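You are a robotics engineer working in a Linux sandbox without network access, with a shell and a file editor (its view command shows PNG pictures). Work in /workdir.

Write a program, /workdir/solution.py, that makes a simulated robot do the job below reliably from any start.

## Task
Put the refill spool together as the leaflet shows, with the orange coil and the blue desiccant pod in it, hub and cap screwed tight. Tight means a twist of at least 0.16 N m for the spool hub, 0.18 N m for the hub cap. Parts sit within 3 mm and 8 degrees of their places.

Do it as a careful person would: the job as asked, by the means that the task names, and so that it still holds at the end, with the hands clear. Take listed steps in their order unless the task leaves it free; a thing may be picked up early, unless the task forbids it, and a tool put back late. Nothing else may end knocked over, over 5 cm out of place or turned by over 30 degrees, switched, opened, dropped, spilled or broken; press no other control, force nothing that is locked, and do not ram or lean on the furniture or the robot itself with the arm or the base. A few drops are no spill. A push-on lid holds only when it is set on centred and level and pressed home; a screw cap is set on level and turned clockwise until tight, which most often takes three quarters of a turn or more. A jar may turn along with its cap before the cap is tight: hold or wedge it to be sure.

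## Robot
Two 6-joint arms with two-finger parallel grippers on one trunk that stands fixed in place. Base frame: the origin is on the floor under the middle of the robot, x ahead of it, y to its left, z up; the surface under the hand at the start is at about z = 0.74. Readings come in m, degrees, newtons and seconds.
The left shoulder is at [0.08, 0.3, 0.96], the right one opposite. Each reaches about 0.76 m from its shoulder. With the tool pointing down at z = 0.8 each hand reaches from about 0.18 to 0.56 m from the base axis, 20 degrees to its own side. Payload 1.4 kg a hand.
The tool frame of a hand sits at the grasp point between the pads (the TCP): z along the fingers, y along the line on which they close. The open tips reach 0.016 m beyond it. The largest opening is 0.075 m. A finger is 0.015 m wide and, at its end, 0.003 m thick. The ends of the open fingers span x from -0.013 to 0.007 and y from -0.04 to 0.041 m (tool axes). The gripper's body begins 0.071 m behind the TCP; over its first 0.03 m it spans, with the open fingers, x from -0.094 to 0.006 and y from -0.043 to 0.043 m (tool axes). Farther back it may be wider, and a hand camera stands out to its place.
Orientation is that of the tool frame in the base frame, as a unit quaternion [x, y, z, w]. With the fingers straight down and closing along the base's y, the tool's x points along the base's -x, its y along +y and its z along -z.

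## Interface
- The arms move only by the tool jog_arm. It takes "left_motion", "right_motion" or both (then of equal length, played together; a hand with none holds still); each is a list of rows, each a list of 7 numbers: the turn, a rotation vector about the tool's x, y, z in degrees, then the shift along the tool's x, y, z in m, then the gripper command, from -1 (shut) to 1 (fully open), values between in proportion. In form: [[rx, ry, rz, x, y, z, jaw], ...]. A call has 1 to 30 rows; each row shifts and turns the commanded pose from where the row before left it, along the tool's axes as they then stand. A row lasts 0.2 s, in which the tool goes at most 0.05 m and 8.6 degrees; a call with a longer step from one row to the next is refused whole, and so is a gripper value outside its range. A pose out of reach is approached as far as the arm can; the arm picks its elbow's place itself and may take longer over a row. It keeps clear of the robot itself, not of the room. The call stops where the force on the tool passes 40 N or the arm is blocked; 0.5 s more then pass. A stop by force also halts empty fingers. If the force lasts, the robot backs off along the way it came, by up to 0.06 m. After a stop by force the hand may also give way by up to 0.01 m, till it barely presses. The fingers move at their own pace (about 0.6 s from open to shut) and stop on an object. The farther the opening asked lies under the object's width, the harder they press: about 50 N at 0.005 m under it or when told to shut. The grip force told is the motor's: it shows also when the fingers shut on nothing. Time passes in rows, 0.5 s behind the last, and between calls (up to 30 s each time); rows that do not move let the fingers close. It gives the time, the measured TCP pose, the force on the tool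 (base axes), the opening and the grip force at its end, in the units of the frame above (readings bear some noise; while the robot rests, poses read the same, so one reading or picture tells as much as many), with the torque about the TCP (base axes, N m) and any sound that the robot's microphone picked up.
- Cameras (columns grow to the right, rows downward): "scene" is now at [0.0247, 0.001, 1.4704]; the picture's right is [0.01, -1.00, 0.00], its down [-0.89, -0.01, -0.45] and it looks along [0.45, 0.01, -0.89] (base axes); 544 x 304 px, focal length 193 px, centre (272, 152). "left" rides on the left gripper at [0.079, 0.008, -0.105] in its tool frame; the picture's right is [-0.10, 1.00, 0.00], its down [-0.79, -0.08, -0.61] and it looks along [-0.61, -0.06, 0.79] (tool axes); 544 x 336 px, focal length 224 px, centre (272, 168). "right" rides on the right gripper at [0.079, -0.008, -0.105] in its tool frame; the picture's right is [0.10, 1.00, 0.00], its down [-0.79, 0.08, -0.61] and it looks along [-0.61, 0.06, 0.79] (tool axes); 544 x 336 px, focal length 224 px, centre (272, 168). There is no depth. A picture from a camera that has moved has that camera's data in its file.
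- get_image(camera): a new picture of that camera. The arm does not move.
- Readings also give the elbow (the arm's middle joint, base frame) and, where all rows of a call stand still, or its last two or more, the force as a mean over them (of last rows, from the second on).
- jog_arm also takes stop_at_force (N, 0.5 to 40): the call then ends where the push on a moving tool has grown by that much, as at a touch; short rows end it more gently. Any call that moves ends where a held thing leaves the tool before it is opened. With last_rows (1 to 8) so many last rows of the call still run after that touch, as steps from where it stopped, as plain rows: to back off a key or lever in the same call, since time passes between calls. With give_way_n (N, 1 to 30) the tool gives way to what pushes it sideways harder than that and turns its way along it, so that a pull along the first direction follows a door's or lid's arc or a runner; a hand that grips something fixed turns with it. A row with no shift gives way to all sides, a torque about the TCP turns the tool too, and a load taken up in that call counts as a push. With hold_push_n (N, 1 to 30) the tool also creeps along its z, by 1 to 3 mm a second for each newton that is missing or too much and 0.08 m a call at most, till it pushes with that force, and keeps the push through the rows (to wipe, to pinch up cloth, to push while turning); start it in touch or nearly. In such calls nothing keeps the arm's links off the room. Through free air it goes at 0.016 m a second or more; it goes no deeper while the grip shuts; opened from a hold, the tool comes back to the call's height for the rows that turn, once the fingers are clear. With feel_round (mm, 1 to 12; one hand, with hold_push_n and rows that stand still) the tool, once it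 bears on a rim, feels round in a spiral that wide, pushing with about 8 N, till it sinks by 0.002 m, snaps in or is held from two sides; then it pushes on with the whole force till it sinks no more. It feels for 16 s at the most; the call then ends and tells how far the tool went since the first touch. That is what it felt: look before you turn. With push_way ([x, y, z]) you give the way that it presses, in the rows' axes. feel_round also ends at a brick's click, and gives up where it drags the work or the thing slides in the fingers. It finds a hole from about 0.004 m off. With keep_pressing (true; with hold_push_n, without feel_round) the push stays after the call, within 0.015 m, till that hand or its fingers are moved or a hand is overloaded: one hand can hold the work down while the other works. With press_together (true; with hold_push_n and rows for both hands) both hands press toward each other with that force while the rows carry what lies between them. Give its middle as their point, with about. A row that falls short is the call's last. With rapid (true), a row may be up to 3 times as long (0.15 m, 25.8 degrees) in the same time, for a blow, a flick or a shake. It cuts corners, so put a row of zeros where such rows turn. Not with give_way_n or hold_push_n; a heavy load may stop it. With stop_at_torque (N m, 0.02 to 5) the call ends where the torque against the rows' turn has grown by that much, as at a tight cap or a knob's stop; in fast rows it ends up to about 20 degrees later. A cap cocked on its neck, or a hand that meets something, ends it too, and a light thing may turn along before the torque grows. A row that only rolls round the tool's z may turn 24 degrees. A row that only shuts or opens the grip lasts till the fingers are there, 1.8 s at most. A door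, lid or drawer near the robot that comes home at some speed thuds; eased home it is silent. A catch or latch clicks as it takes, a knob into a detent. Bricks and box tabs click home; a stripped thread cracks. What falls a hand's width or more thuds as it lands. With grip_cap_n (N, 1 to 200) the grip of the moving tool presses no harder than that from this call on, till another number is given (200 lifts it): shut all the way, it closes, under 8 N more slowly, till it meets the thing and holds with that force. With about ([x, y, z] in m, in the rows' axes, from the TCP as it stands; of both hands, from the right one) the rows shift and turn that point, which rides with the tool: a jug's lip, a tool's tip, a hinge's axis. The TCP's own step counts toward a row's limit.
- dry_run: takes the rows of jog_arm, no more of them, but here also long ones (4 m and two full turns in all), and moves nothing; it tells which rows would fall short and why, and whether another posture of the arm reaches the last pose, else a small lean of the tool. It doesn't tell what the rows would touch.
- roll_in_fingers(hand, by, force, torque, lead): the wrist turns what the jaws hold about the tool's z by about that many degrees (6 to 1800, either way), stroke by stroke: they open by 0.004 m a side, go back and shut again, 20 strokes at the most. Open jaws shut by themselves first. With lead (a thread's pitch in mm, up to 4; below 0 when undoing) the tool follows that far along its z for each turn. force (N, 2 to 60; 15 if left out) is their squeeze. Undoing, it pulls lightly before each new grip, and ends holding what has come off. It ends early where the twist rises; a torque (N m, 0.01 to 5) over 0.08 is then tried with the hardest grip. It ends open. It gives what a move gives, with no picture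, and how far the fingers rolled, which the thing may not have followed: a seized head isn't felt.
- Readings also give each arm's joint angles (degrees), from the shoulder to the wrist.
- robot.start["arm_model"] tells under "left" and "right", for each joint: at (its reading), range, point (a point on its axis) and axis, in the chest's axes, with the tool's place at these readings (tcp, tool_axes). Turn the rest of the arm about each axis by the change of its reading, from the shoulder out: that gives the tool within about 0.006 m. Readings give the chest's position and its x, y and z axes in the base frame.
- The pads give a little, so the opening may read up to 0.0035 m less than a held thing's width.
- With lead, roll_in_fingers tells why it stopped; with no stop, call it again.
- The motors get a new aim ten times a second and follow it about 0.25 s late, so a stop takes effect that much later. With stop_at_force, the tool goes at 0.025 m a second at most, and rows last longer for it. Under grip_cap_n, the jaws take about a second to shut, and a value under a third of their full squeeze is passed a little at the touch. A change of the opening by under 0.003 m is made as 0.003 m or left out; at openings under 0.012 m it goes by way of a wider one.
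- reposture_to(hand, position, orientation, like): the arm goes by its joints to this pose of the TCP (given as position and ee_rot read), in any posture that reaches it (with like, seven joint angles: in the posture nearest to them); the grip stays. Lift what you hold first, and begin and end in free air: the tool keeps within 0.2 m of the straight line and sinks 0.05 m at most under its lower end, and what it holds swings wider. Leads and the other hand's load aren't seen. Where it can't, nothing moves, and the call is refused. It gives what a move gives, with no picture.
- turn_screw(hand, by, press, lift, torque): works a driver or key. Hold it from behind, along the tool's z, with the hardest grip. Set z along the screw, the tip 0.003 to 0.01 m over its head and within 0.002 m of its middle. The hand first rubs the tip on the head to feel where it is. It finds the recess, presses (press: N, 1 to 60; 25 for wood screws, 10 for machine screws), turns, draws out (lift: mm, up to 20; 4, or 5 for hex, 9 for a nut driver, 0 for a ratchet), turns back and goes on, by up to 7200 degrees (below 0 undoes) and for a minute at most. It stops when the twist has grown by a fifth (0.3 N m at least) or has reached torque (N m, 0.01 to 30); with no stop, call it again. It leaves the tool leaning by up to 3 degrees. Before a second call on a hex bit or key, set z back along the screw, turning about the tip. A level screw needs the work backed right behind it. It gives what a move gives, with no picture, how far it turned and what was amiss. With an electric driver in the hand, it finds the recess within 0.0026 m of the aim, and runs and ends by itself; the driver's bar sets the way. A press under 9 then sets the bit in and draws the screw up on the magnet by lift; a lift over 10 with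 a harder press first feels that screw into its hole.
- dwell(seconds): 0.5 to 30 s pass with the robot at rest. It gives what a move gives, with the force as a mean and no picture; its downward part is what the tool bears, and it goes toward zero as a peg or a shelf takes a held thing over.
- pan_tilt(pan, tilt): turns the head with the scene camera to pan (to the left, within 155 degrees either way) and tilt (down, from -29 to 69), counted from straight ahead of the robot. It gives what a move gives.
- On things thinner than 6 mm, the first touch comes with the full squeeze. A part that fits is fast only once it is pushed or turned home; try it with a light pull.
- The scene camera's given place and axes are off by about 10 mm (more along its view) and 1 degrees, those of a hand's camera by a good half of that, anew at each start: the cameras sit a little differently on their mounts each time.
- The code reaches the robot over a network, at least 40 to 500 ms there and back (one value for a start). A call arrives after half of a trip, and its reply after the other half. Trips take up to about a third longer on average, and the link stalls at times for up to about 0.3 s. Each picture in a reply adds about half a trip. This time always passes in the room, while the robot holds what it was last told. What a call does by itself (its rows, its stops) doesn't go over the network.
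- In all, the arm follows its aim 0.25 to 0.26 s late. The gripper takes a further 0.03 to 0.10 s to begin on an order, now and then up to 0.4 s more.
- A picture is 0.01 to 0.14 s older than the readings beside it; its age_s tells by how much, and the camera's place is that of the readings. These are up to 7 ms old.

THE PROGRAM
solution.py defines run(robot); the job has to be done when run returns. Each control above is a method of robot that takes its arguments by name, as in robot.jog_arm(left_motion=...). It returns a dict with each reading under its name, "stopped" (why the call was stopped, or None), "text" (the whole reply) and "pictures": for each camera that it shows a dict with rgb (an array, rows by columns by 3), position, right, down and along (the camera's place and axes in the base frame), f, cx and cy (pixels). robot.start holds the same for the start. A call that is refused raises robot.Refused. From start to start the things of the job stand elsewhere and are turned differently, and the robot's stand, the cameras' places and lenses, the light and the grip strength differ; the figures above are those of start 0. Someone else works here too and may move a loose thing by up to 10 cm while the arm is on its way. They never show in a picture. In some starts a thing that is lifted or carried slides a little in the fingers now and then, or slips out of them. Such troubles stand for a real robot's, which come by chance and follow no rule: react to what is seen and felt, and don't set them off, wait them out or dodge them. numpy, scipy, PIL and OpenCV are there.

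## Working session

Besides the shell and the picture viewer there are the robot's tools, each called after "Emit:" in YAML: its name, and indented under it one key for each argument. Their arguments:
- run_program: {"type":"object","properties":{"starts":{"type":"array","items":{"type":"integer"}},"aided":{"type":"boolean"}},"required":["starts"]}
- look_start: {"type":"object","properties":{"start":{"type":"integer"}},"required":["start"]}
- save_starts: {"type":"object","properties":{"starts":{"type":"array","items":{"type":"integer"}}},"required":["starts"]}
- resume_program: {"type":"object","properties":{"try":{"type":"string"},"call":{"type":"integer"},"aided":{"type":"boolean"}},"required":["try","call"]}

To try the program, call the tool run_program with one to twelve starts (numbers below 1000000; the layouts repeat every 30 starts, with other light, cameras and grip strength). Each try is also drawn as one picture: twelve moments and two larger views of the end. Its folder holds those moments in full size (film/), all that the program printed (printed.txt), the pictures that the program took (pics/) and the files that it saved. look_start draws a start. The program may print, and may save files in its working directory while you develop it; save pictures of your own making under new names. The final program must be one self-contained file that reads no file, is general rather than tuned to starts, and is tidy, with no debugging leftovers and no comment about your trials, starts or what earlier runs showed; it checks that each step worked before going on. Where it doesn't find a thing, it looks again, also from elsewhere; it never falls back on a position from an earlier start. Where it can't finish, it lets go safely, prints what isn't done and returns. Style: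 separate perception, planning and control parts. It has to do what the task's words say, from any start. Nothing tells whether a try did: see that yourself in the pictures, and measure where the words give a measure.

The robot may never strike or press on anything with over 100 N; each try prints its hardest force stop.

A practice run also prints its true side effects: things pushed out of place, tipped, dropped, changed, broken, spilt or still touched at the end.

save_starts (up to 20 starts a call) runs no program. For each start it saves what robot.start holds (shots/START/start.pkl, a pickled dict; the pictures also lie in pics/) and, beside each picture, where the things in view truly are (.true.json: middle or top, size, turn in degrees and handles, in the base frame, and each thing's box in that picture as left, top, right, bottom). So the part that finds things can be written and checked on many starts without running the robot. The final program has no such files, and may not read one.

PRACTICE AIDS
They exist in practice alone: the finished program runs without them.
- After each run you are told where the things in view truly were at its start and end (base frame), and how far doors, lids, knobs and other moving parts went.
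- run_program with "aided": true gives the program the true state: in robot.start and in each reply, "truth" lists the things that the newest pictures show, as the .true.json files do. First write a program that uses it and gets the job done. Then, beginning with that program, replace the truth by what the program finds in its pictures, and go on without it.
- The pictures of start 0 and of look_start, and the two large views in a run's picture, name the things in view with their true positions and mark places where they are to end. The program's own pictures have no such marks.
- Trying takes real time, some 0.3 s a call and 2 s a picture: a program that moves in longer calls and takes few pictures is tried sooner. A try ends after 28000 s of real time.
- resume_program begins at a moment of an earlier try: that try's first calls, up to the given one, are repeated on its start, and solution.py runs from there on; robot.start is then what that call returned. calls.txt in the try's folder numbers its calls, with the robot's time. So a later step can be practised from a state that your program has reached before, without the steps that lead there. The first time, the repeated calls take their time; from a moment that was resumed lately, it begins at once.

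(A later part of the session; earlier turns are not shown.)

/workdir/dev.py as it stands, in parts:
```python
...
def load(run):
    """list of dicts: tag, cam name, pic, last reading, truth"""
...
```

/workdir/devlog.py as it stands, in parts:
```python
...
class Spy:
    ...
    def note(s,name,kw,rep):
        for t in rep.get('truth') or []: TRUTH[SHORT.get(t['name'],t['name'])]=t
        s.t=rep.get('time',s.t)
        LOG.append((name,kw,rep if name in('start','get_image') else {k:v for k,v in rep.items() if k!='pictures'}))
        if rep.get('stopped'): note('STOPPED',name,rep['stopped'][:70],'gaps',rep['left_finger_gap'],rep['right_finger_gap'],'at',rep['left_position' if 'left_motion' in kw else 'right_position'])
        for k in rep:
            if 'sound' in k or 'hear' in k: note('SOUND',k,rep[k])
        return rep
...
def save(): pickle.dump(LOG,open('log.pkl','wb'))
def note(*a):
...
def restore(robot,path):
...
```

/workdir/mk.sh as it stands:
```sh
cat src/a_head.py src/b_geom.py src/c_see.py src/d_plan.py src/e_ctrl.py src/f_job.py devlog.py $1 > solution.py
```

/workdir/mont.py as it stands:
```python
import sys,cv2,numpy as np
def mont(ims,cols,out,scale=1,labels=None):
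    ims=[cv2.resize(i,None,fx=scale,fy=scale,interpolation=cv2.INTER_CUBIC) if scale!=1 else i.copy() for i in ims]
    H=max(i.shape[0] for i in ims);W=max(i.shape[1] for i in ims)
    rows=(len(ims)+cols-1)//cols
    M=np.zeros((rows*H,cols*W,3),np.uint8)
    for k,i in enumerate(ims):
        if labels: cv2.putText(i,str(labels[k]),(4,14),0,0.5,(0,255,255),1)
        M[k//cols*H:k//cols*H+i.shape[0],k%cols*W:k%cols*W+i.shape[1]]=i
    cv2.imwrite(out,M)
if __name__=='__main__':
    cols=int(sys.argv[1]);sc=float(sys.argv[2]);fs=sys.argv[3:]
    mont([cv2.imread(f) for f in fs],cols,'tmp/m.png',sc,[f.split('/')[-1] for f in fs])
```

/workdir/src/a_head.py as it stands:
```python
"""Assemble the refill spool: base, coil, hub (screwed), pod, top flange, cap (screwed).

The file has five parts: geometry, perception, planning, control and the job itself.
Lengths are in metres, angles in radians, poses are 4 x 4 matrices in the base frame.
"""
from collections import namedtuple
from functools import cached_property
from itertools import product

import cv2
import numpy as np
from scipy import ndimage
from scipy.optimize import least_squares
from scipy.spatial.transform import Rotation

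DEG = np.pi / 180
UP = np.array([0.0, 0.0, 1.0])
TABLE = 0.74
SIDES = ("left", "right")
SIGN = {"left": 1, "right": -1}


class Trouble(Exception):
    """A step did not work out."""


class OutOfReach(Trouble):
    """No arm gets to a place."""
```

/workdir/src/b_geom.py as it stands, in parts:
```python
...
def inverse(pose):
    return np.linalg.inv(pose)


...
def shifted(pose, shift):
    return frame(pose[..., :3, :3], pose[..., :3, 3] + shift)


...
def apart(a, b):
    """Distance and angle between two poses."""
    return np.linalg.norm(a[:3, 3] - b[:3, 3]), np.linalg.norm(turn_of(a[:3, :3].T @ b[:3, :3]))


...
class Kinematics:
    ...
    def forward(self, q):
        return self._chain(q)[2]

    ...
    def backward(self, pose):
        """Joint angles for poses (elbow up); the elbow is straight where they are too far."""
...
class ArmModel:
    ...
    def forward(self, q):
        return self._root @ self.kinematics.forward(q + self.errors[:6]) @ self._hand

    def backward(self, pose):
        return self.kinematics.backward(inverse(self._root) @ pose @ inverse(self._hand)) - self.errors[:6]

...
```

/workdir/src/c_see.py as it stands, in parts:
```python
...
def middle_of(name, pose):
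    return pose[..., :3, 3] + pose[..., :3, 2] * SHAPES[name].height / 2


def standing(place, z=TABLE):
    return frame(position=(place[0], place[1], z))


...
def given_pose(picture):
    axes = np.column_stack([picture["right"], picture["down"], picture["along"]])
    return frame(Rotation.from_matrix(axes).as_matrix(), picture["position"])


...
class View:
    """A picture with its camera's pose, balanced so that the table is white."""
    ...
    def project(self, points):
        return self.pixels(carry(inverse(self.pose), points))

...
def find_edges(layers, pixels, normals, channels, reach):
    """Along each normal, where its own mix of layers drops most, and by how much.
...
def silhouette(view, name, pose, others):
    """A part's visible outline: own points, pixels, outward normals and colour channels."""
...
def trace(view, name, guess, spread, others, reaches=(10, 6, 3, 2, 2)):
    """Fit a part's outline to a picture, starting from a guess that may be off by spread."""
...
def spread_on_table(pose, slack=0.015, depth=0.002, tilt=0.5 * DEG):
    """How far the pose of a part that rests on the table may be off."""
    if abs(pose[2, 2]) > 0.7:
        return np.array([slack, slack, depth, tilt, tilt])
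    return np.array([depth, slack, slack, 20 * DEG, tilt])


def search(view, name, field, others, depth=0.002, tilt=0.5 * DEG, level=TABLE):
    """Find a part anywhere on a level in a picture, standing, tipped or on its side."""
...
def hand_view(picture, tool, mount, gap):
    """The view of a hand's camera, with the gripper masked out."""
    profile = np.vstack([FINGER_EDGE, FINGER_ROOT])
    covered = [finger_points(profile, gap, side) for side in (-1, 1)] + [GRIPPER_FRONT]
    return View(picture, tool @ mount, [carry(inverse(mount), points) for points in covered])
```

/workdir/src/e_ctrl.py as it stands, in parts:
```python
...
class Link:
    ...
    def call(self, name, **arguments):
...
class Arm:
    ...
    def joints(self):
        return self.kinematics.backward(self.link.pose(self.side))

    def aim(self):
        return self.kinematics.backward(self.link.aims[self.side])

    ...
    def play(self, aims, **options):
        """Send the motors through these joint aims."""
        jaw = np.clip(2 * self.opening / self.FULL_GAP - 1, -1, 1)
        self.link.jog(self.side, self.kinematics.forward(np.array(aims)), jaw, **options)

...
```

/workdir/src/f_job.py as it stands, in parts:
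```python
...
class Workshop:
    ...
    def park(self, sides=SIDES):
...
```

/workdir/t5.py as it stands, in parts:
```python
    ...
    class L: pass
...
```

View /workdir/tmp/m.png

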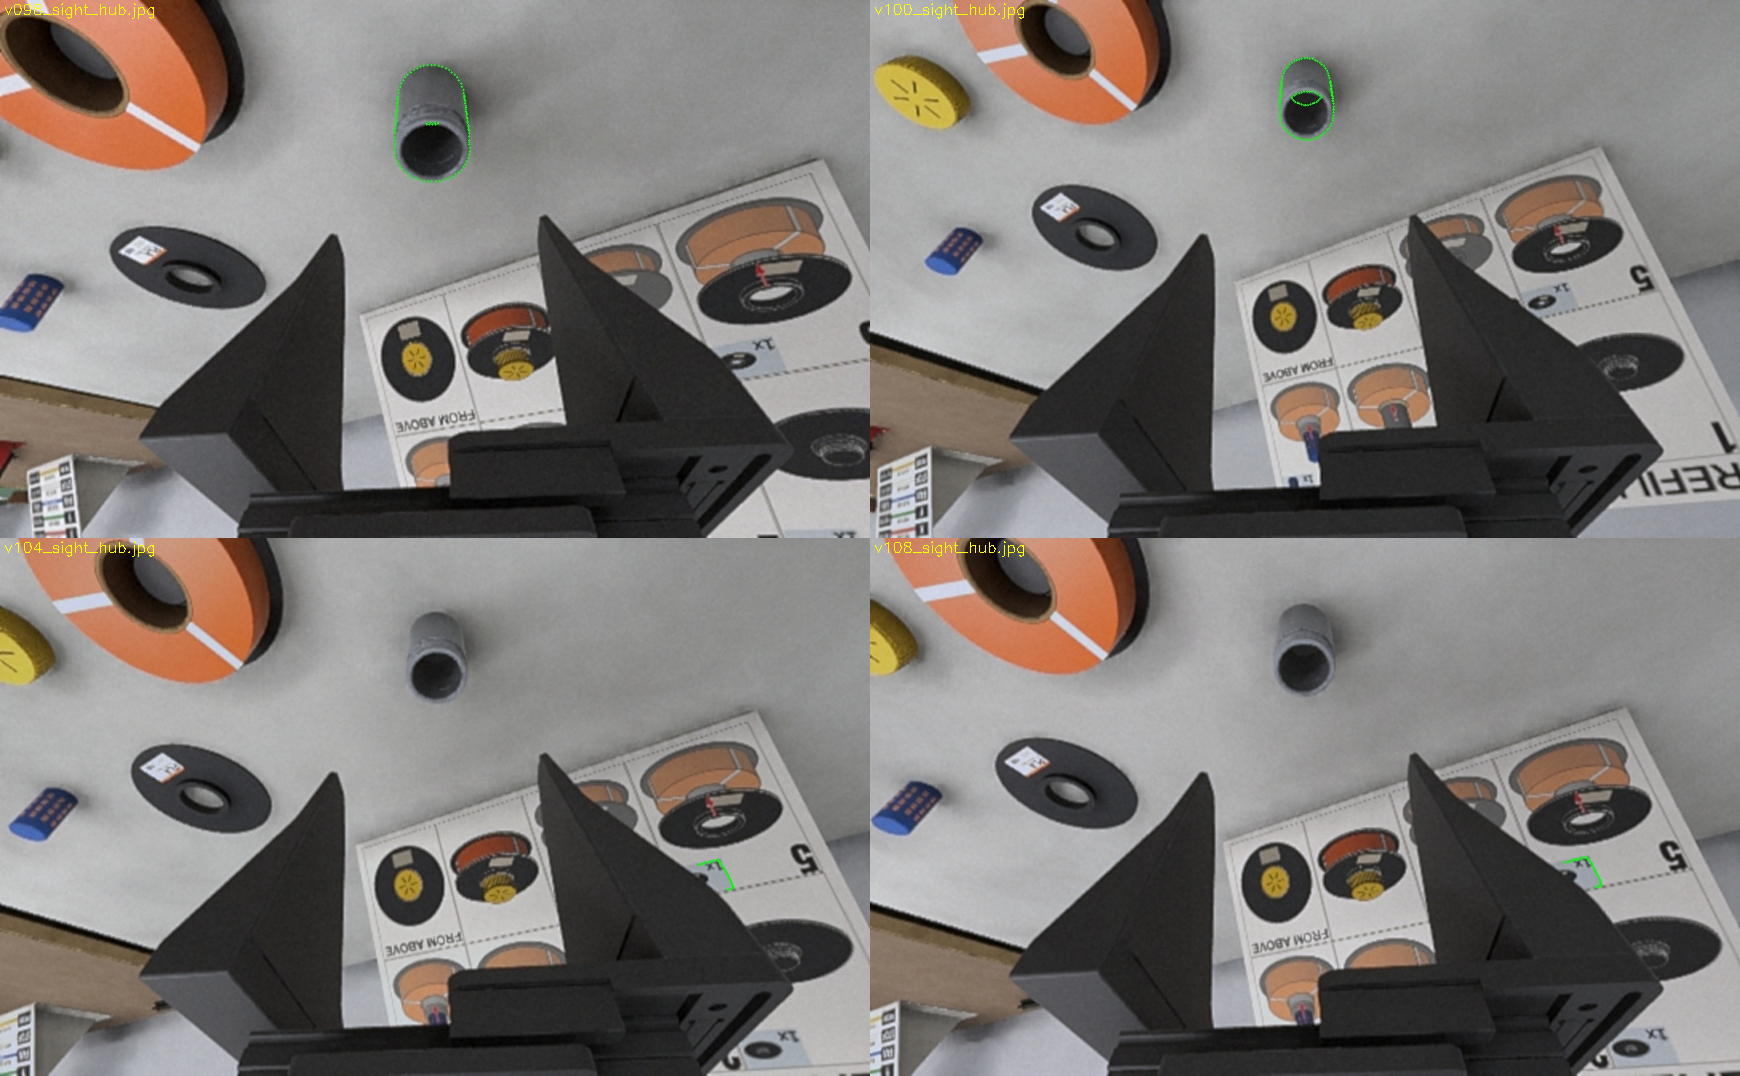

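```bash
cd /workdir && cat d2.py && cat > off.py <<'EOF'
# offline harness: logged hand pictures with calibrated arms and truth
import pickle,glob,os,sys,re
for f in 'a_head b_geom c_see d_plan e_ctrl f_job'.split(): exec(open('/workdir/src/%s.py'%f).read())
from mont import mont
np.set_printoptions(precision=2,suppress=True,linewidth=220)
SHORT={'spool base':'base','filament coil':'coil','desiccant pod':'pod','top flange':'flange','spool hub':'hub','hub cap':'cap'}
def back(x):
    if isinstance(x,dict): return {k:back(v) for k,v in x.items()}
    if isinstance(x,tuple) and len(x)==3 and isinstance(x[0],str) and x[0]=='OBJ':
        o=object.__new__(globals()[x[1]]);o.__dict__.update(back(x[2]));return o
    return x
class Run:
    def __init__(s,d,dump='base'):
        s.d=d='/workdir/runs/'+d;s.L=pickle.load(open(d+'/log.pkl','rb'));s.w=back(pickle.load(open(dump if '/' in dump else d+'/%s.pkl'%dump,'rb')))
        s.out=open(d+'/out.txt').read().split('\n')
    def view(s,n):
        name,kw,r=s.L[n];side=kw['camera'];p=r['pictures'][side]
        if side=='scene': return View(p,shifted(given_pose(p),s.w['head_error']))
        a=s.w['arms'][side];q=a['kinematics'].backward(given_pose(p)@inverse(a['given_mount']))
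        gap=[x[2][side+'_finger_gap'] for x in s.L[:n+1] if side+'_finger_gap' in x[2]][-1]
        return hand_view(p,a['model'].forward(q),a['mount'],gap)
    def truth(s,n):
        T={}
        for x in s.L[:n+1]:
            for t in x[2].get('truth') or []: T[SHORT.get(t['name'],t['name'])]=t
        return T
    def images(s): return [n for n,x in enumerate(s.L) if x[0]=='get_image']
def show(v,items=(),others={},scale=2,crop=None):
    im=cv2.resize(np.clip(v.rgb[...,::-1]*170,0,255).astype(np.uint8),None,fx=scale,fy=scale,interpolation=cv2.INTER_CUBIC)
    for name,pose in items:
        pts,px,nr,ch=silhouette(v,name,pose,{k:p for k,p in others.items() if k!=name})
        if not len(px): continue
        off,con=find_edges(v.layers,px,nr,ch,2)
        for p,o,c in zip(px,off,con): cv2.circle(im,tuple(((p+.5)*scale).astype(int)),1,(0,255,0) if c>.25 and abs(o)<1 else (0,255,255) if c>.25 else (0,0,255),-1)
    if crop:
        c=(v.project(middle_of(*items[0])[None])[0]*scale).astype(int);im=cv2.copyMakeBorder(im,crop,crop,crop,crop,0)[max(c[1],0):c[1]+2*crop,max(c[0],0):c[0]+2*crop]
    return im
EOF
cat > t11.py <<'EOF'
from off import *
ims=[];lab=[]
for d in sorted(glob.glob('runs/03[01]*')):
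    if not os.path.exists(d+'/base.pkl'): continue
    R=Run(d[5:])
    for l in R.out:
        m=re.match(r'(\d+) \d+s sight hub s(\S+) n(\d+) .* at \[(.*?)\] err \[(.*?)\] tilt (\d+)',l)
        if m and m[6]=='0':
            at=np.array(m[4].split(),float)/1000
            if abs(at[2]-.767)>.004 or at[0]>.8: continue
            n=int(m[1]);v=R.view(n);g=trace(v,'hub',standing(at),spread_on_table(standing(at),.004),{})
            if g: ims.append(show(v,[('hub',g.pose)],scale=4,crop=150));lab.append('%s %d %.2f'%(d[9:],n,g.support))
print(len(ims));mont(ims[:24],6,'tmp/m.png',1,lab)
EOF
python3 t11.py
```

```text
import pickle,glob,sys,os
for f in sorted(glob.glob('src/[a-e]_*.py')): exec(compile(open(f).read(),f,'exec'))
from mont import mont
np.set_printoptions(precision=4, suppress=True, linewidth=200)
SHORT={'spool base':'base','filament coil':'coil','desiccant pod':'pod','top flange':'flange','spool hub':'hub','hub cap':'cap'}
def rundir(st,n=None): return sorted(glob.glob(f'runs/{n or "*"}_start{st}'))[0 if n is None else -1]
def pics(d):
    log=pickle.load(open(d+'/log.pkl','rb'));last=log[0][2];truth={};out=[]
    for i,(name,kw,r) in enumerate(log):
        if 'left_position' in r: last=r
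        for t in r.get('truth') or []: truth[SHORT.get(t['name'],t['name'])]=t
        if name=='get_image':
            for c,p in r['pictures'].items(): out.append(dict(i=i,cam=c,pic=p,rd=last,truth=dict(truth)))
    return log[0][2],out
def bgr(p): return np.ascontiguousarray(p['rgb'][...,::-1])
19
```

View /workdir/tmp/m.png

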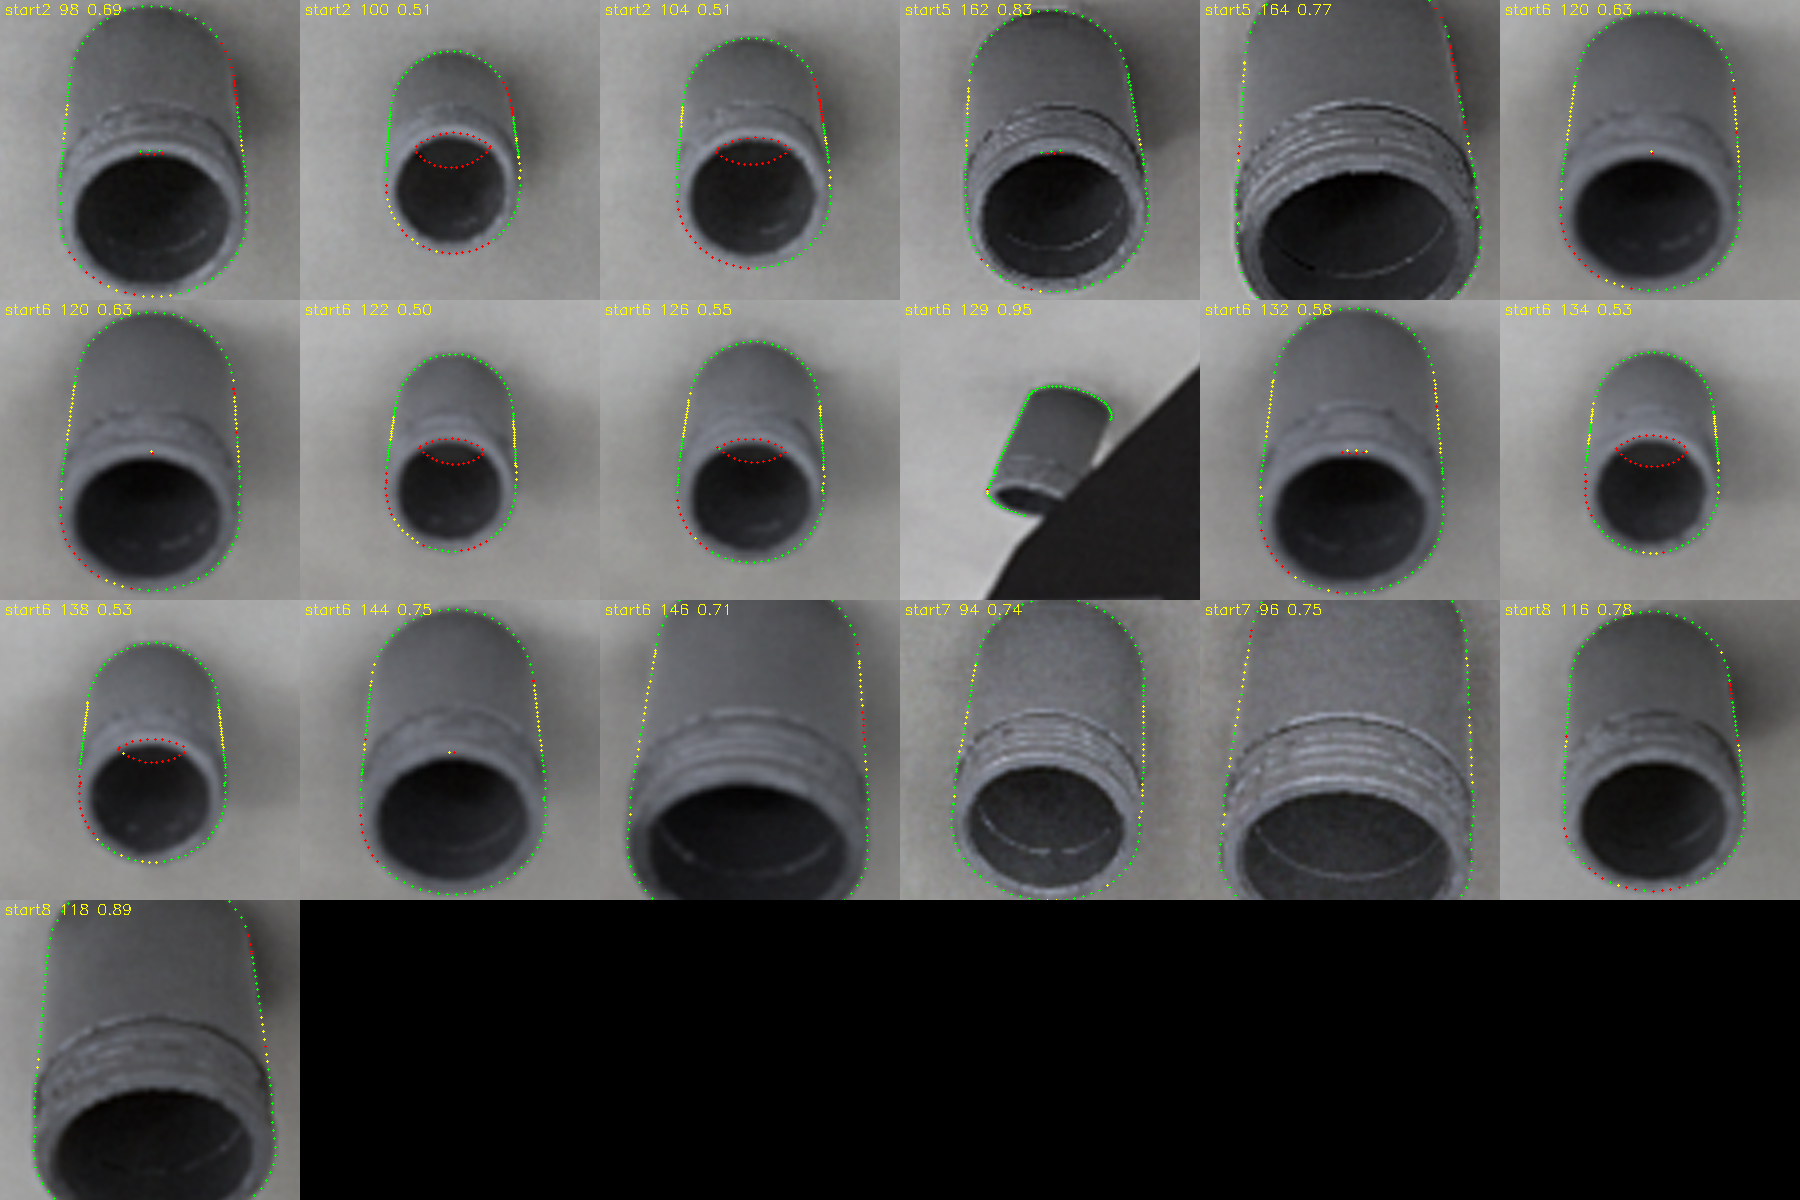

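```bash
cd /workdir && for s in 5 6; do echo == $s; grep -nE "grip|hold|STOPPED|TROUBLE|SOUND|hook" runs/031_start$s/out.txt | grep -v "grip cap\|grip hub" | cut -c1-200 | head -90; done
```

```text
== 5
7:49 132s STOPPED jog_arm stopped in row 1 (right hand): the held thing left the tool; the comma gaps 0.0749 0.03 at [0.4443, -0.1303, 0.7683]
8:49 132s TROUBLE the right arm was stopped in row 1 (right hand): the held thing left the tool; the commanded pose is now the measured one
14:61 153s STOPPED jog_arm stopped in row 1 (right hand): the held thing left the tool; the comma gaps 0.0749 0.0302 at [0.4459, -0.1298, 0.7679]
15:61 153s TROUBLE the right arm was stopped in row 1 (right hand): the held thing left the tool; the commanded pose is now the measured one
21:72 174s grip base [0.9  0.26 1.35] 0.0391 26.0
22:72 174s TROUBLE the fingers did not close on the base
28:82 192s grip base [-0.02 -0.39 -0.37] 0.0302 27.1
29:84 195s hold base  s0.98 n107 [ 1.6  0.3  0.6  0.1 -0.1] at [ 445.3 -129.   778. ] err [-3.  5.  1.] tilt 0
30:86 198s hold base  s0.99 n108 [-0.  0.  0.  0.  0.] at [368.  -79.9 775.7] err [-2.  3.  2.] tilt 1
38:104 235s grip coil [-1.36 -2.53 -0.09] 0.0386 31.8
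39:106 237s hold coil  s0.86 n106 [ 0.1  0.2  0.1  0.6 -0.8] at [338.   83.1 784.2] err [-4.  5.  1.] tilt 0
40:107 240s STOPPED jog_arm stopped in row 6 (right hand): the held thing left the tool; the comma gaps 0.0749 0.0 at [0.3778, 0.0018, 0.842]
41:107 240s TROUBLE the right arm was stopped in row 6 (right hand): the held thing left the tool; the commanded pose is now the measured one
49:122 280s grip coil [-0.92 -0.36 -0.23] 0.0379 32.6
50:124 282s hold coil  s0.85 n108 [ 1.2 -0.7  0.1  0.5 -0.9] at [347.4  71.6 786. ] err [-3.  5.  2.] tilt 0
51:126 286s hold coil  s0.82 n103 [-0.4 -0.2  0.3 -0.   0.4] at [369.2 -79.7 797.5] err [-2.  2.  1.] tilt 1
66:151 336s hold hub  s0.63 n81 [ 0.7  0.1  0.1 -0.1  0.2] at [522.  201.8 790.4] err [-1.  6.  1.] tilt 90
67:154 344s hold hub  s0.74 n96 [-0.1 -0.1  1.7 -0.1  0.7] at [372.9 156.3 798. ] err [-6.  4. -0.] tilt 2
73:170 374s hold hub  s0.95 n74 [-0.2 -1.3  0.1 -0.4  1.4] at [376.6 157.5 796.3] err [-2.  4. -1.] tilt 0
74:172 379s hold hub  s0.81 n64 [-0.7 -0.2  1.  -0.4 -1.6] at [367.7 -77.5 819.5] err [-1.  3.  1.] tilt 1
77:185 408s hook hub 1 [0.53 1.37 0.58] [-0.91  0.99 -1.57] depth [-0.19  0.9  14.59]
143:305 630s grip pod [ 0.27  0.6  -1.16] 0.0276 14.2
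144:307 632s hold pod  s1.00 n72 [-0.3 -0.1 -0.1 -0.5  1.7] at [ 566.8 -151.5  793.2] err [-0.  5.  0.] tilt 0
145:309 637s hold pod  s0.75 n55 [-0.8 -0.2  0.3 -0.3  0.7] at [380.2 -93.2 845. ] err [-2.  5. -0.] tilt 2
149:320 664s hook pod 1 [1.13 0.67 0.08] [-0.28  0.21 -0.04] depth [-1.6  -4.68  1.25]
150:323 668s hold pod  s0.85 n62 [-0.1 -0.  -0.  -0.1  0.2] at [381.5 -89.6 845. ] err [-2.  4. -0.] tilt 3
154:336 698s hook pod -1 [-1.61 -1.48 -1.18] [-1.34 -1.45 -2.39] depth [-5.61 -1.57  0.65]
155:339 703s hold pod  s0.78 n57 [-1.2 -0.2  0.2 -0.2  1.4] at [381.6 -93.7 844.3] err [-2.  6.  0.] tilt 1
159:352 734s hook pod 1 [-2.8  -3.15 -3.36] [-1.87 -3.53 -5.25] depth [-2.38 -8.25  0.39]
160:355 738s hold pod  s0.77 n58 [-3.3 -0.2 -1.7  0.5  1.1] at [378.9 -88.5 844.2] err [-3.  3.  1.] tilt 1
164:368 769s hook pod -1 [-2.39 -2.55 -2.98] [-3.93 -0.91 -4.27] depth [-7.06 -4.48 -0.36]
165:369 771s TROUBLE the pod does not go in
166:372 778s hold pod  s0.99 n74 [-0.7  0.2 -0.5  0.   2.5] at [519.2 -36.1 798.5] err [-1.  4.  0.] tilt 1
176:395 826s grip pod [-0.45 -2.44 -2.26] 0.0276 14.0
177:397 828s hold pod  s1.00 n73 [-0.2  2.1 -0.2 -1.   2.4] at [518.6 -33.5 791.3] err [-1.  8.  0.] tilt 1
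178:399 833s hold pod  s0.87 n68 [-1.4  0.  -2.3  0.4 -1.4] at [383.  -89.7 844.1] err [-3.  4.  1.] tilt 3
182:412 862s hook pod 1 [-0.74 -2.32 -2.33] [-1.64 -2.43 -2.25] depth [ 0.5  -0.71 10.65]
193:429 895s grip flange [-2.97 -0.55 -0.26] 0.0511 25.9
194:430 898s STOPPED jog_arm stopped in row 6 (right hand): the held thing left the tool; the comma gaps 0.0619 0.0118 at [0.4779, -0.3215, 0.795]
195:430 898s TROUBLE the right arm was stopped in row 6 (right hand): the held thing left the tool; the commanded pose is now the measured one
204:445 929s grip flange [-0.55 -0.16 -0.21] 0.0511 25.7
205:446 931s STOPPED jog_arm stopped in row 8 (right hand): the held thing left the tool; the comma gaps 0.0619 0.0413 at [0.4735, -0.322, 0.7923]
206:446 931s TROUBLE the right arm was stopped in row 8 (right hand): the held thing left the tool; the commanded pose is now the measured one
207:449 937s TROUBLE the flange has slipped from the fingers
216:466 971s grip flange [-0.4  -0.7  -0.47] 0.0511 26.0
217:468 973s hold flange  s0.67 n104 [-0.6  0.5 -0.4  0.  -0.1] at [ 469.  -318.6  774.6] err [-2.  4.  2.] tilt 0
218:470 977s hold flange  s1.00 n154 [ 0.  -0.   0.  -0.   0.1] at [ 457.6 -183.3  834.7] err [-1.  4.  1.] tilt 1
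222:472 981s hold flange  s0.98 n150 [-0.   0.   0.   0.   0.1] at [381.3 -85.8 829.8] err [-2.  2.  1.] tilt 0
223:485 1010s hook flange 1 [1.96 1.39 1.79] [-0.03 -1.71  1.58] depth [-0.55 -2.32 10.75]
236:504 1041s hold cap  s0.99 n69 [-0.3  1.   0.5 -0.6  0.4] at [ 288.4 -254.7  790.9] err [-3.  2. -0.] tilt 0
237:506 1046s hold cap  s0.97 n68 [-1.  -0.1  0.6  0.2  0.1] at [380.8 -94.8 845.6] err [-3.  5. -0.] tilt 0
242:519 1076s hook cap 1 [ 1.48  0.11 -4.79] [ 0.89 -0.41 -9.06] depth [ 1.38  2.92 -0.32]
243:522 1082s hold cap  s1.00 n70 [-0.3 -0.   0.3 -0.   0.5] at [375.8 -95.2 841.2] err [-3.  5.  1.] tilt 1
248:535 1113s hook cap -1 [ 2.04  0.76 -4.93] [-0.02 -0.22 -8.1 ] depth [ 0.76 -2.45 -0.6 ]
249:538 1118s hold cap  s1.00 n70 [-0.1  0.   0.   0.3  0.1] at [376.2 -90.6 840.5] err [-2.  2.  1.] tilt 1
254:551 1149s hook cap 1 [ 1.22  0.14 -3.37] [ 1.28 -0.19 -6.87] depth [-0.06  1.83 -0.86]
255:554 1154s hold cap  s1.00 n70 [-0.   0.   0.   0.1 -0. ] at [381.2 -93.7 843.2] err [-3.  4.  0.] tilt 0
260:567 1185s hook cap -1 [ 1.46 -0.19 -6.91] [ 0.28 -0.95 -9.71] depth [ 1.18 -2.4  -0.69]
261:568 1188s TROUBLE the cap does not go in
262:571 1194s hold cap  s0.99 n69 [ 0.8  0.1 -0.6 -0.3  0.2] at [ 372.  -236.7  792.1] err [-3.  2.  0.] tilt 1
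274:596 1241s hold cap  s0.98 n55 [ 0.3 -0.1  0.8  0.1 -0.8] at [ 366.3 -236.5  789.1] err [-2.  3. -1.] tilt 0
275:598 1244s hold cap  s1.00 n56 [-1.3 -0.1  0.8  0.1  0.5] at [379.4 -94.2 842.9] err [-3.  4. -0.] tilt 1
280:611 1275s hook cap 1 [ 3.54  3.7  -0.72] [ 0.05 -0.25 -4.55] depth [ 1.19 -0.13  5.94]
== 6
9:54 148s grip coil [-0.06  0.01  0.17] 0.0386 34.4
10:56 151s hold coil  s0.76 n104 [ 1.1 -0.2 -0.4  0.2 -1.4] at [501.4 231.4 783.8] err [1. 5. 2.] tilt 1
11:58 155s hold coil  s0.76 n102 [-0.6 -0.4  0.5  0.2  0.6] at [368.9  44.3 796.3] err [1. 3. 2.] tilt 1
26:87 216s hold hub  s0.90 n64 [ 0.3 -0.4 -0.4 -0.  -0.8] at [329.5 189.8 792.4] err [0. 4. 0.] tilt 90
27:89 222s hold hub  s0.96 n69 [-0.3 -0.1 -0.1 -0.4  0.5] at [369.6 239.6 790.7] err [-0.  4. -0.] tilt 90
33:108 268s hold hub  s0.72 n94 [-0.9  0.5 -0.1 -0.2 -0.2] at [370.1 239.2 789. ] err [2. 3. 3.] tilt 90
34:111 279s hold hub  s0.78 n104 [-2.  -0.1  1.1  0.3  2.2] at [ 365.7 -320.1  798. ] err [-0. -2.  1.] tilt 1
56:150 383s hold hub  s0.96 n77 [-1.   0.1 -0.  -0.   1.6] at [ 373.9 -320.5  799.1] err [ 4. -0. -1.] tilt 0
57:152 388s hold hub  s0.72 n58 [-1.4  0.1  1.6  0.8 -2.1] at [367.   37.9 821.8] err [1. 2. 2.] tilt 1
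60:161 413s hook hub 1 [ 0.8   0.05 -1.34] [ 0.01 -1.62 -1.8 ] depth [-0.94  0.5  10.52]
123:277 647s grip pod [-0.2   0.39 -2.15] 0.0275 15.1
124:279 649s hold pod  s1.00 n75 [-1.1 -0.1  0.8  0.2 -1.4] at [561.7  -7.9 790.9] err [3. 6. 3.] tilt 0
125:281 654s hold pod  s0.96 n73 [-0.4  0.   0.5 -0.  -3.5] at [368.4  41.4 846.8] err [-1.  4.  3.] tilt 2
129:294 686s hook pod 1 [-1.67 -0.18 -0.69] [-1.07  0.22 -1.51] depth [-0.16  0.55 12.12]
140:310 722s grip flange [ 0.03  0.16 -1.46] 0.051 26.8
141:312 725s hold flange  s0.80 n127 [-0.4  0.1 -0.2 -0.1 -0.1] at [ 495.4 -185.2  777.3] err [2. 1. 0.] tilt 0
142:313 728s STOPPED jog_arm stopped in row 11 (right hand): the held thing left the tool; the comm gaps 0.0476 0.022 at [0.4447, -0.0608, 0.8562]
143:313 728s TROUBLE the right arm was stopped in row 11 (right hand): the held thing left the tool; the commanded pose is now the measured one
153:332 783s grip flange [ 0.43  0.02 -1.58] 0.051 26.5
154:334 786s hold flange  s0.89 n136 [ 0.3  0.2 -0.  -0.1  0.2] at [444.2 -41.5 793.8] err [2. 1. 1.] tilt 19
155:336 790s hold flange  s1.00 n153 [-0.   0.  -0.1 -0.1 -0.1] at [441.3 -57.5 837.2] err [1. 3. 1.] tilt 1
159:338 793s hold flange  s0.97 n145 [-0.1  0.1  0.1 -0.   0.1] at [362.   36.1 831.2] err [2. 1. 1.] tilt 0
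160:349 822s hook flange 1 [ 0.34 -0.55 -1.15] [-0.07 -0.18 -1.29] depth [-1.04 -0.36 11.32]
173:365 856s hold cap  s1.00 n58 [-0.5  0.4  0.6 -0.2 -1. ] at [ 519.4 -378.2  777.3] err [ 4. -1. -1.] tilt 0
174:367 862s hold cap  s0.86 n49 [-1.8 -0.2  1.2 -0.4  0.4] at [362.5  33.5 839. ] err [1. 2. 0.] tilt 0
179:378 890s hook cap 1 [ 0.82 -0.05 -0.21] [ 0.3  -0.41 -1.49] depth [-0.61  0.03  6.81]
251:484 1105s TROUBLE the cap does not sit in its place
262:502 1143s hold cap  s0.90 n54 [-1.2 -0.4 -0.4 -1.3  1.3] at [359.7  44.5 820.3] err [2. 5. 3.] tilt 3
263:504 1146s hold cap  s0.93 n56 [-0.1 -0.   0.1 -0.8  0.3] at [358.1  42.1 820.6] err [1. 4. 4.] tilt 3
269:504 1146s TROUBLE the spool is not where it was
270:507 1153s hold cap  s0.98 n60 [-0.6 -0.1 -0.3  0.5  3.4] at [381.6 179.8 801.1] err [-1.  8.  1.] tilt 0
287:520 1187s TROUBLE the spool is not to be found
303:526 1200s TROUBLE the spool is not to be found
465:760 1689s TROUBLE the cap does not get tight
476:781 1733s hold cap  s0.93 n53 [-0.5 -0.3 -0.8 -1.2  1.4] at [366.9 164.1 824.4] err [-0.  5.  3.] tilt 2
477:783 1736s hold cap  s0.95 n54 [ 0.1 -0.1 -0.1 -0.7  0.1] at [367.9 162.8 824.5] err [-0.  5.  4.] tilt 2
483:783 1736s TROUBLE the spool is not where it was
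484:786 1744s hold cap  s0.93 n52 [-0.1 -0.1  0.3 -0.2 -0.2] at [452.  275.4 801.5] err [-1.  7.  1.] tilt 0
501:799 1776s TROUBLE the spool is not to be found
```

```bash
cd /workdir && cat exp11.py; cat > exp12.py <<'EOF'
def band(arm):
    a=arm.aim();d=np.array([2,3,3,4,4,4])*DEG
    arm.play([a+d]*3+[a]*3);q1=arm.joints();arm.play([a-d]*3+[a]*3);q2=arm.joints()
    note('band',arm.side,'centre',((q1+q2)/2-a)/DEG,'half',(q1-q2)/2/DEG)
def resync(arm):
    s=arm.side;r=arm.link.readings;p=arm.link.pose(s)
    rep=arm.link.call('reposture_to',hand=s,position=list(r[s+'_position']),orientation=list(r[s+'_ee_rot']),like=list(r[s+'_joint angles'])[:]+[0]*(7-len(r[s+'_joint angles'])))
    arm.link.aims[s]=p
    note('resync',rep['text'][:300],apart(p,arm.link.pose(s)))
def run(robot):
    w=restore(robot,'/workdir/runs/031_start5/pod.pkl')
    try:
        note(list(w.link.readings.keys()), w.link.readings['right_joint angles'])
        w.park()
        for arm in w.arms.values(): band(arm)
        for arm in w.arms.values(): resync(arm)
        for arm in w.arms.values(): band(arm)
        for arm in w.arms.values(): resync(arm)
        for arm in w.arms.values(): band(arm)
    except Exception: note(traceback.format_exc())
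    finally: save()
EOF
sh mk.sh exp12.py
```

```text
def run(robot):
    w=restore(robot,'/workdir/runs/022_start1/fit_hub.pkl')
    try:
        for name in ('pod','flange','cap'):
            w.attempt(name,3);dump(w,name);note(tr(*SHAPES))
        w.park()
    except Exception: note(traceback.format_exc())
    finally: save()
```

Emit:
resume_program:
  try: "031_start5"
  call: 417
  aided: true

```text
start 5: the program ran to its end; ended at 908 s after 17 calls; force stops 0; side effects: none; picture: runs/032_start5/film.png
truly, at the start (base frame, m): spool base middle [0.446, -0.135, 0.748], turned 64.0 degrees; filament coil middle [0.343, 0.08, 0.757], turned 110.0 degrees; desiccant pod middle [0.567, -0.157, 0.765], turned 95.0 degrees; top flange middle [0.48, -0.324, 0.746], turned -2.0 degrees; spool hub middle [0.522, 0.196, 0.76], turned 147.0 degrees; hub cap middle [0.295, -0.258, 0.75], turned -75.0 degrees
truly, at the end (base frame, m): spool base middle [0.385, -0.094, 0.748], turned 69.0 degrees; filament coil middle [0.386, -0.095, 0.761], turned 84.0 degrees; desiccant pod middle [0.386, -0.093, 0.782], turned 117.0 degrees; top flange middle [0.48, -0.324, 0.746], turned -2.0 degrees; spool hub middle [0.385, -0.094, 0.775], turned -146.0 degrees; hub cap middle [0.295, -0.258, 0.75], turned -75.0 degrees
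```

```bash
cd /workdir && cat runs/032_start5/out.txt | cut -c1-700
```

```text
0 871s ['stopped', 'text', 'time', 'left_position', 'left_ee_rot', 'left_contact_force', 'left_wrist_torque', 'left_finger_gap', 'left_finger_force', 'left_joint angles', 'left_elbow', 'right_position', 'right_ee_rot', 'right_contact_force', 'right_wrist_torque', 'right_finger_gap', 'right_finger_force', 'right_joint angles', 'right_elbow', 'chest position', 'chest axes', 'head pan, tilt', 'taken', 'truth', 'pictures', 'arm_model'] [33.3, 17.8, 0.0, 107.7, 32.3, 88.6, -5.7]
3 881s band left centre [-0.43 -0.63  0.78  0.11  0.11  0.62] half [0.27 0.84 0.77 0.54 0.36 0.68]
5 886s band right centre [ 0.29  0.08 -0.6   0.77 -0.16 -0.19] half [0.42 0.98 0.66 0.7  0.58 0.39]
6 887s resync time: 886.8
left_position: [0.2638, 0.5123, 0.9646]
left_ee_rot: [-0.387, 0.922, -0.017, 0.024]
left_contact_force: [0.2, -0.2, 0.8]
left_wrist_torque: [0.05, 0.0, 0.0]
left_finger_gap: 0.0619
left_finger_force: 0.0
left_joint angles: [-47.6, 12.9, 0.0, 93.4, 71.9, 87.1, -1.9]
left_elbow: [0.113, 0. (np.float64(0.0006403124237432664), np.float64(0.003279520128383374))
7 888s resync time: 887.7
left_position: [0.2639, 0.5123, 0.9646]
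left_ee_rot: [-0.387, 0.922, -0.017, 0.024]
left_contact_force: [-0.9, 0.5, -0.5]
left_wrist_torque: [0.02, -0.03, -0.04]
left_finger_gap: 0.0619
left_finger_force: 0.1
left_joint angles: [-47.5, 12.9, 0.0, 93.4, 71.9, 87.1, -1.9]
left_elbow: [0.11 (np.float64(0.0006557438524301532), np.float64(0.003324768237410905))
9 892s band left centre [ 0.14 -0.05  0.27 -0.14 -0.03 -0.18] half [0.59 0.86 0.78 0.56 0.58 0.38]
11 897s band right centre [-0.21 -0.14  0.42 -0.14  0.19  0.32] half [0.16 0.94 1.1  0.25 0.67 0.67]
12 898s resync time: 897.7
left_position: [0.2694, 0.5134, 0.9702]
left_ee_rot: [-0.38, 0.924, -0.014, 0.041]
left_contact_force: [0.2, -0.5, 0.6]
left_wrist_torque: [-0.02, -0.01, 0.0]
left_finger_gap: 0.0619
left_finger_force: 0.1
left_joint angles: [-47.1, 12.1, 0.0, 92.8, 71.4, 86.6, -2.3]
left_elbow: [0.111,  (np.float64(0.0005477225575051565), np.float64(0.0027449630365411703))
13 899s resync time: 898.6
left_position: [0.2695, 0.5133, 0.9703]
left_ee_rot: [-0.38, 0.924, -0.014, 0.041]
left_contact_force: [-0.1, 0.0, -0.5]
left_wrist_torque: [0.01, 0.0, 0.01]
left_finger_gap: 0.0619
left_finger_force: 0.0
left_joint angles: [-47.1, 12.1, 0.0, 92.8, 71.4, 86.6, -2.3]
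left_elbow: [0.111, 0 (np.float64(0.0006480740698408731), np.float64(0.003907670422294736))
15 903s band left centre [-0.07  0.63 -0.57  0.2  -0.06  0.1 ] half [0.46 1.11 0.51 0.54 0.54 0.42]
17 908s band right centre [-0.19  0.2   0.02 -0.02  0.16  0.12] half [0.14 0.67 1.12 0.56 0.9  0.48]
```

```bash
cd /workdir && python3 - <<'EOF'
import glob,re,numpy as np
for d in sorted(glob.glob('runs/*')):
    try: L=open(d+'/out.txt').read().split('\n')
    except: continue
    for l in L:
        m=re.search(r'hold (\w+) (FAR)? s(\S+) n\d+ \[(.*?)\]',l)
        if m:
            x=np.array(m[4].split(),float)
            if np.abs(x[:3]).max()>2.2 or np.abs(x[3:]).max()>3 or m[2]: print(d,l[:150])
        if 'STOPPED' in l: print(d,l[:60],l[l.index('gaps'):])
EOF
grep -h "grip flange" runs/*/out.txt | wc -l; grep -h "grip " runs/*/out.txt | awk '{print $4}' | sort | uniq -c
```

```text
13
      2 [
      2 [-0.
      4 [0.
      9 base
     40 cap
     11 coil
     13 flange
     46 hub
      9 podTraceback (most recent call last):
  File "<stdin>", line 10, in <module>
ValueError: substring not found
```

```bash
cd /workdir && python3 - <<'EOF'
import glob,re,numpy as np
for d in sorted(glob.glob('runs/*')):
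    try: L=open(d+'/out.txt').read().split('\n')
    except: continue
    for l in L:
        m=re.search(r'hold (\w+) (FAR)? s(\S+) n\d+ \[(.*?)\]',l)
        if m:
            x=np.array(m[4].split(),float)
            if np.abs(x[:3]).max()>2.2 or np.abs(x[3:]).max()>3 or m[2]: print(d,l[:150])
        if 'STOPPED' in l or 'grip flange' in l: print(d,l[:170])
EOF
```

```text
runs/015_start1 52 145s STOPPED jog_arm stopped in row 8 (left hand): the held thing left the tool; the commanded pose is now the measured one
runs/024_start1 4 299s STOPPED jog_arm stopped in row 3 (left hand): the force on the tool changed by as much as was asked; the commanded pose now lies on the row's line, as far along as
runs/024_start1 11 327s STOPPED jog_arm stopped in row 3 (left hand): the force on the tool changed by as much as was asked; the commanded pose now lies on the row's line, as far along a
runs/024_start1 18 355s STOPPED jog_arm stopped in row 2 (left hand): the force on the tool changed by as much as was asked; the commanded pose now lies on the row's line, as far along a
runs/024_start1 25 383s STOPPED jog_arm stopped in row 2 (left hand): the force on the tool changed by as much as was asked; the commanded pose now lies on the row's line, as far along a
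runs/024_start1 32 411s STOPPED jog_arm stopped in row 3 (left hand): the force on the tool changed by as much as was asked; the commanded pose now lies on the row's line, as far along a
runs/024_start1 39 439s STOPPED jog_arm stopped in row 3 (left hand): the force on the tool changed by as much as was asked; the commanded pose now lies on the row's line, as far along a
runs/024_start1 46 467s STOPPED jog_arm stopped in row 3 (left hand): the force on the tool changed by as much as was asked; the commanded pose now lies on the row's line, as far along a
runs/024_start1 53 495s STOPPED jog_arm stopped in row 3 (left hand): the force on the tool changed by as much as was asked; the commanded pose now lies on the row's line, as far along a
runs/024_start1 58 507s STOPPED jog_arm stopped in row 2 (left hand): it sank and bears again, or is held from two sides; the commanded pose is now the measured one
runs/024_start1 59 508s STOPPED jog_arm stopped in row 3 (left hand): the force on the tool changed by as much as was asked; the commanded pose now lies on the row's line, as far along a
runs/027_start1 36 744s grip flange [-0.49  0.35  0.44] 0.0512 30.5
runs/027_start1 41 755s STOPPED jog_arm stopped in row 10 (right hand): the held thing left the tool; the commanded pose is now the measured one
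runs/029_start1 12 686s hold pod  s1.00 n76 [-1.4 -0.8  0.2  0.4 -4. ] at [ 394.4 -138.5  797. ] err [-15.  -4.   4.] tilt 0
runs/029_start1 43 758s grip flange [0.22 0.71 0.04] 0.0512 25.6
runs/029_start1 46 765s STOPPED jog_arm stopped in row 19 (right hand): the held thing left the tool; the commanded pose is now the measured one
runs/029_start1 60 806s grip flange [-0.93  0.29 -0.46] 0.0512 26.0
runs/029_start1 92 878s hold cap  s0.95 n56 [-0.5  3.5 -0.2 -0.7 -0.9] at [ 304.7 -117.5  776.6] err [-10.  -1.   4.] tilt 1
runs/029_start1 126 958s hold cap  s0.98 n59 [-1.6 -0.1  0.2  0.2  5.4] at [322.5 131.  831.3] err [-12.   0.   2.] tilt 7
runs/030_start1 12 686s hold pod  s1.00 n74 [-1.1 -0.4  1.2  0.3 -4. ] at [ 395.2 -137.6  797.5] err [-15.  -2.   3.] tilt 0
runs/030_start1 38 749s grip flange [ 0.71  0.42 -0.22] 0.0512 25.9
runs/030_start1 41 755s STOPPED jog_arm stopped in row 9 (right hand): the held thing left the tool; the commanded pose is now the measured one
runs/030_start1 57 802s grip flange [-0.8  -0.14 -1.45] 0.051 26.1
runs/030_start1 58 804s STOPPED jog_arm stopped in row 8 (right hand): the held thing left the tool; the commanded pose is now the measured one
runs/030_start1 73 848s grip flange [-0.85  0.18 -0.  ] 0.051 26.0
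runs/031_start5 49 132s STOPPED jog_arm stopped in row 1 (right hand): the held thing left the tool; the comma gaps 0.0749 0.03 at [0.4443, -0.1303, 0.7683]
runs/031_start5 61 153s STOPPED jog_arm stopped in row 1 (right hand): the held thing left the tool; the comma gaps 0.0749 0.0302 at [0.4459, -0.1298, 0.7679]
runs/031_start5 107 240s STOPPED jog_arm stopped in row 6 (right hand): the held thing left the tool; the comma gaps 0.0749 0.0 at [0.3778, 0.0018, 0.842]
runs/031_start5 355 738s hold pod  s0.77 n58 [-3.3 -0.2 -1.7  0.5  1.1] at [378.9 -88.5 844.2] err [-3.  3.  1.] tilt 1
runs/031_start5 399 833s hold pod  s0.87 n68 [-1.4  0.  -2.3  0.4 -1.4] at [383.  -89.7 844.1] err [-3.  4.  1.] tilt 3
runs/031_start5 429 895s grip flange [-2.97 -0.55 -0.26] 0.0511 25.9
runs/031_start5 430 898s STOPPED jog_arm stopped in row 6 (right hand): the held thing left the tool; the comma gaps 0.0619 0.0118 at [0.4779, -0.3215, 0.795]
runs/031_start5 445 929s grip flange [-0.55 -0.16 -0.21] 0.0511 25.7
runs/031_start5 446 931s STOPPED jog_arm stopped in row 8 (right hand): the held thing left the tool; the comma gaps 0.0619 0.0413 at [0.4735, -0.322, 0.7923]
runs/031_start5 466 971s grip flange [-0.4  -0.7  -0.47] 0.0511 26.0
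runs/031_start6 281 654s hold pod  s0.96 n73 [-0.4  0.   0.5 -0.  -3.5] at [368.4  41.4 846.8] err [-1.  4.  3.] tilt 2
runs/031_start6 310 722s grip flange [ 0.03  0.16 -1.46] 0.051 26.8
runs/031_start6 313 728s STOPPED jog_arm stopped in row 11 (right hand): the held thing left the tool; the comm gaps 0.0476 0.022 at [0.4447, -0.0608, 0.8562]
runs/031_start6 332 783s grip flange [ 0.43  0.02 -1.58] 0.051 26.5
runs/031_start6 507 1153s hold cap  s0.98 n60 [-0.6 -0.1 -0.3  0.5  3.4] at [381.6 179.8 801.1] err [-1.  8.  1.] tilt 0
runs/031_start7 53 130s hold coil  s0.91 n106 [-3.4  1.5  0.4 -0.3 -0.5] at [537.7 208.  784.4] err [ 4. -2.  3.] tilt 1
runs/031_start7 270 548s grip flange [-0.38  0.53  0.28] 0.051 25.9
runs/031_start8 256 515s hold pod FAR s0.93 n68 [-0.1 -0.5 -1.3 -2.2  5.7] at [ 382.8 -151.   793.8] err [ 7. -2. -1.] tilt 1
runs/031_start8 283 573s grip flange [0.9  0.1  0.26] 0.0511 30.6
```

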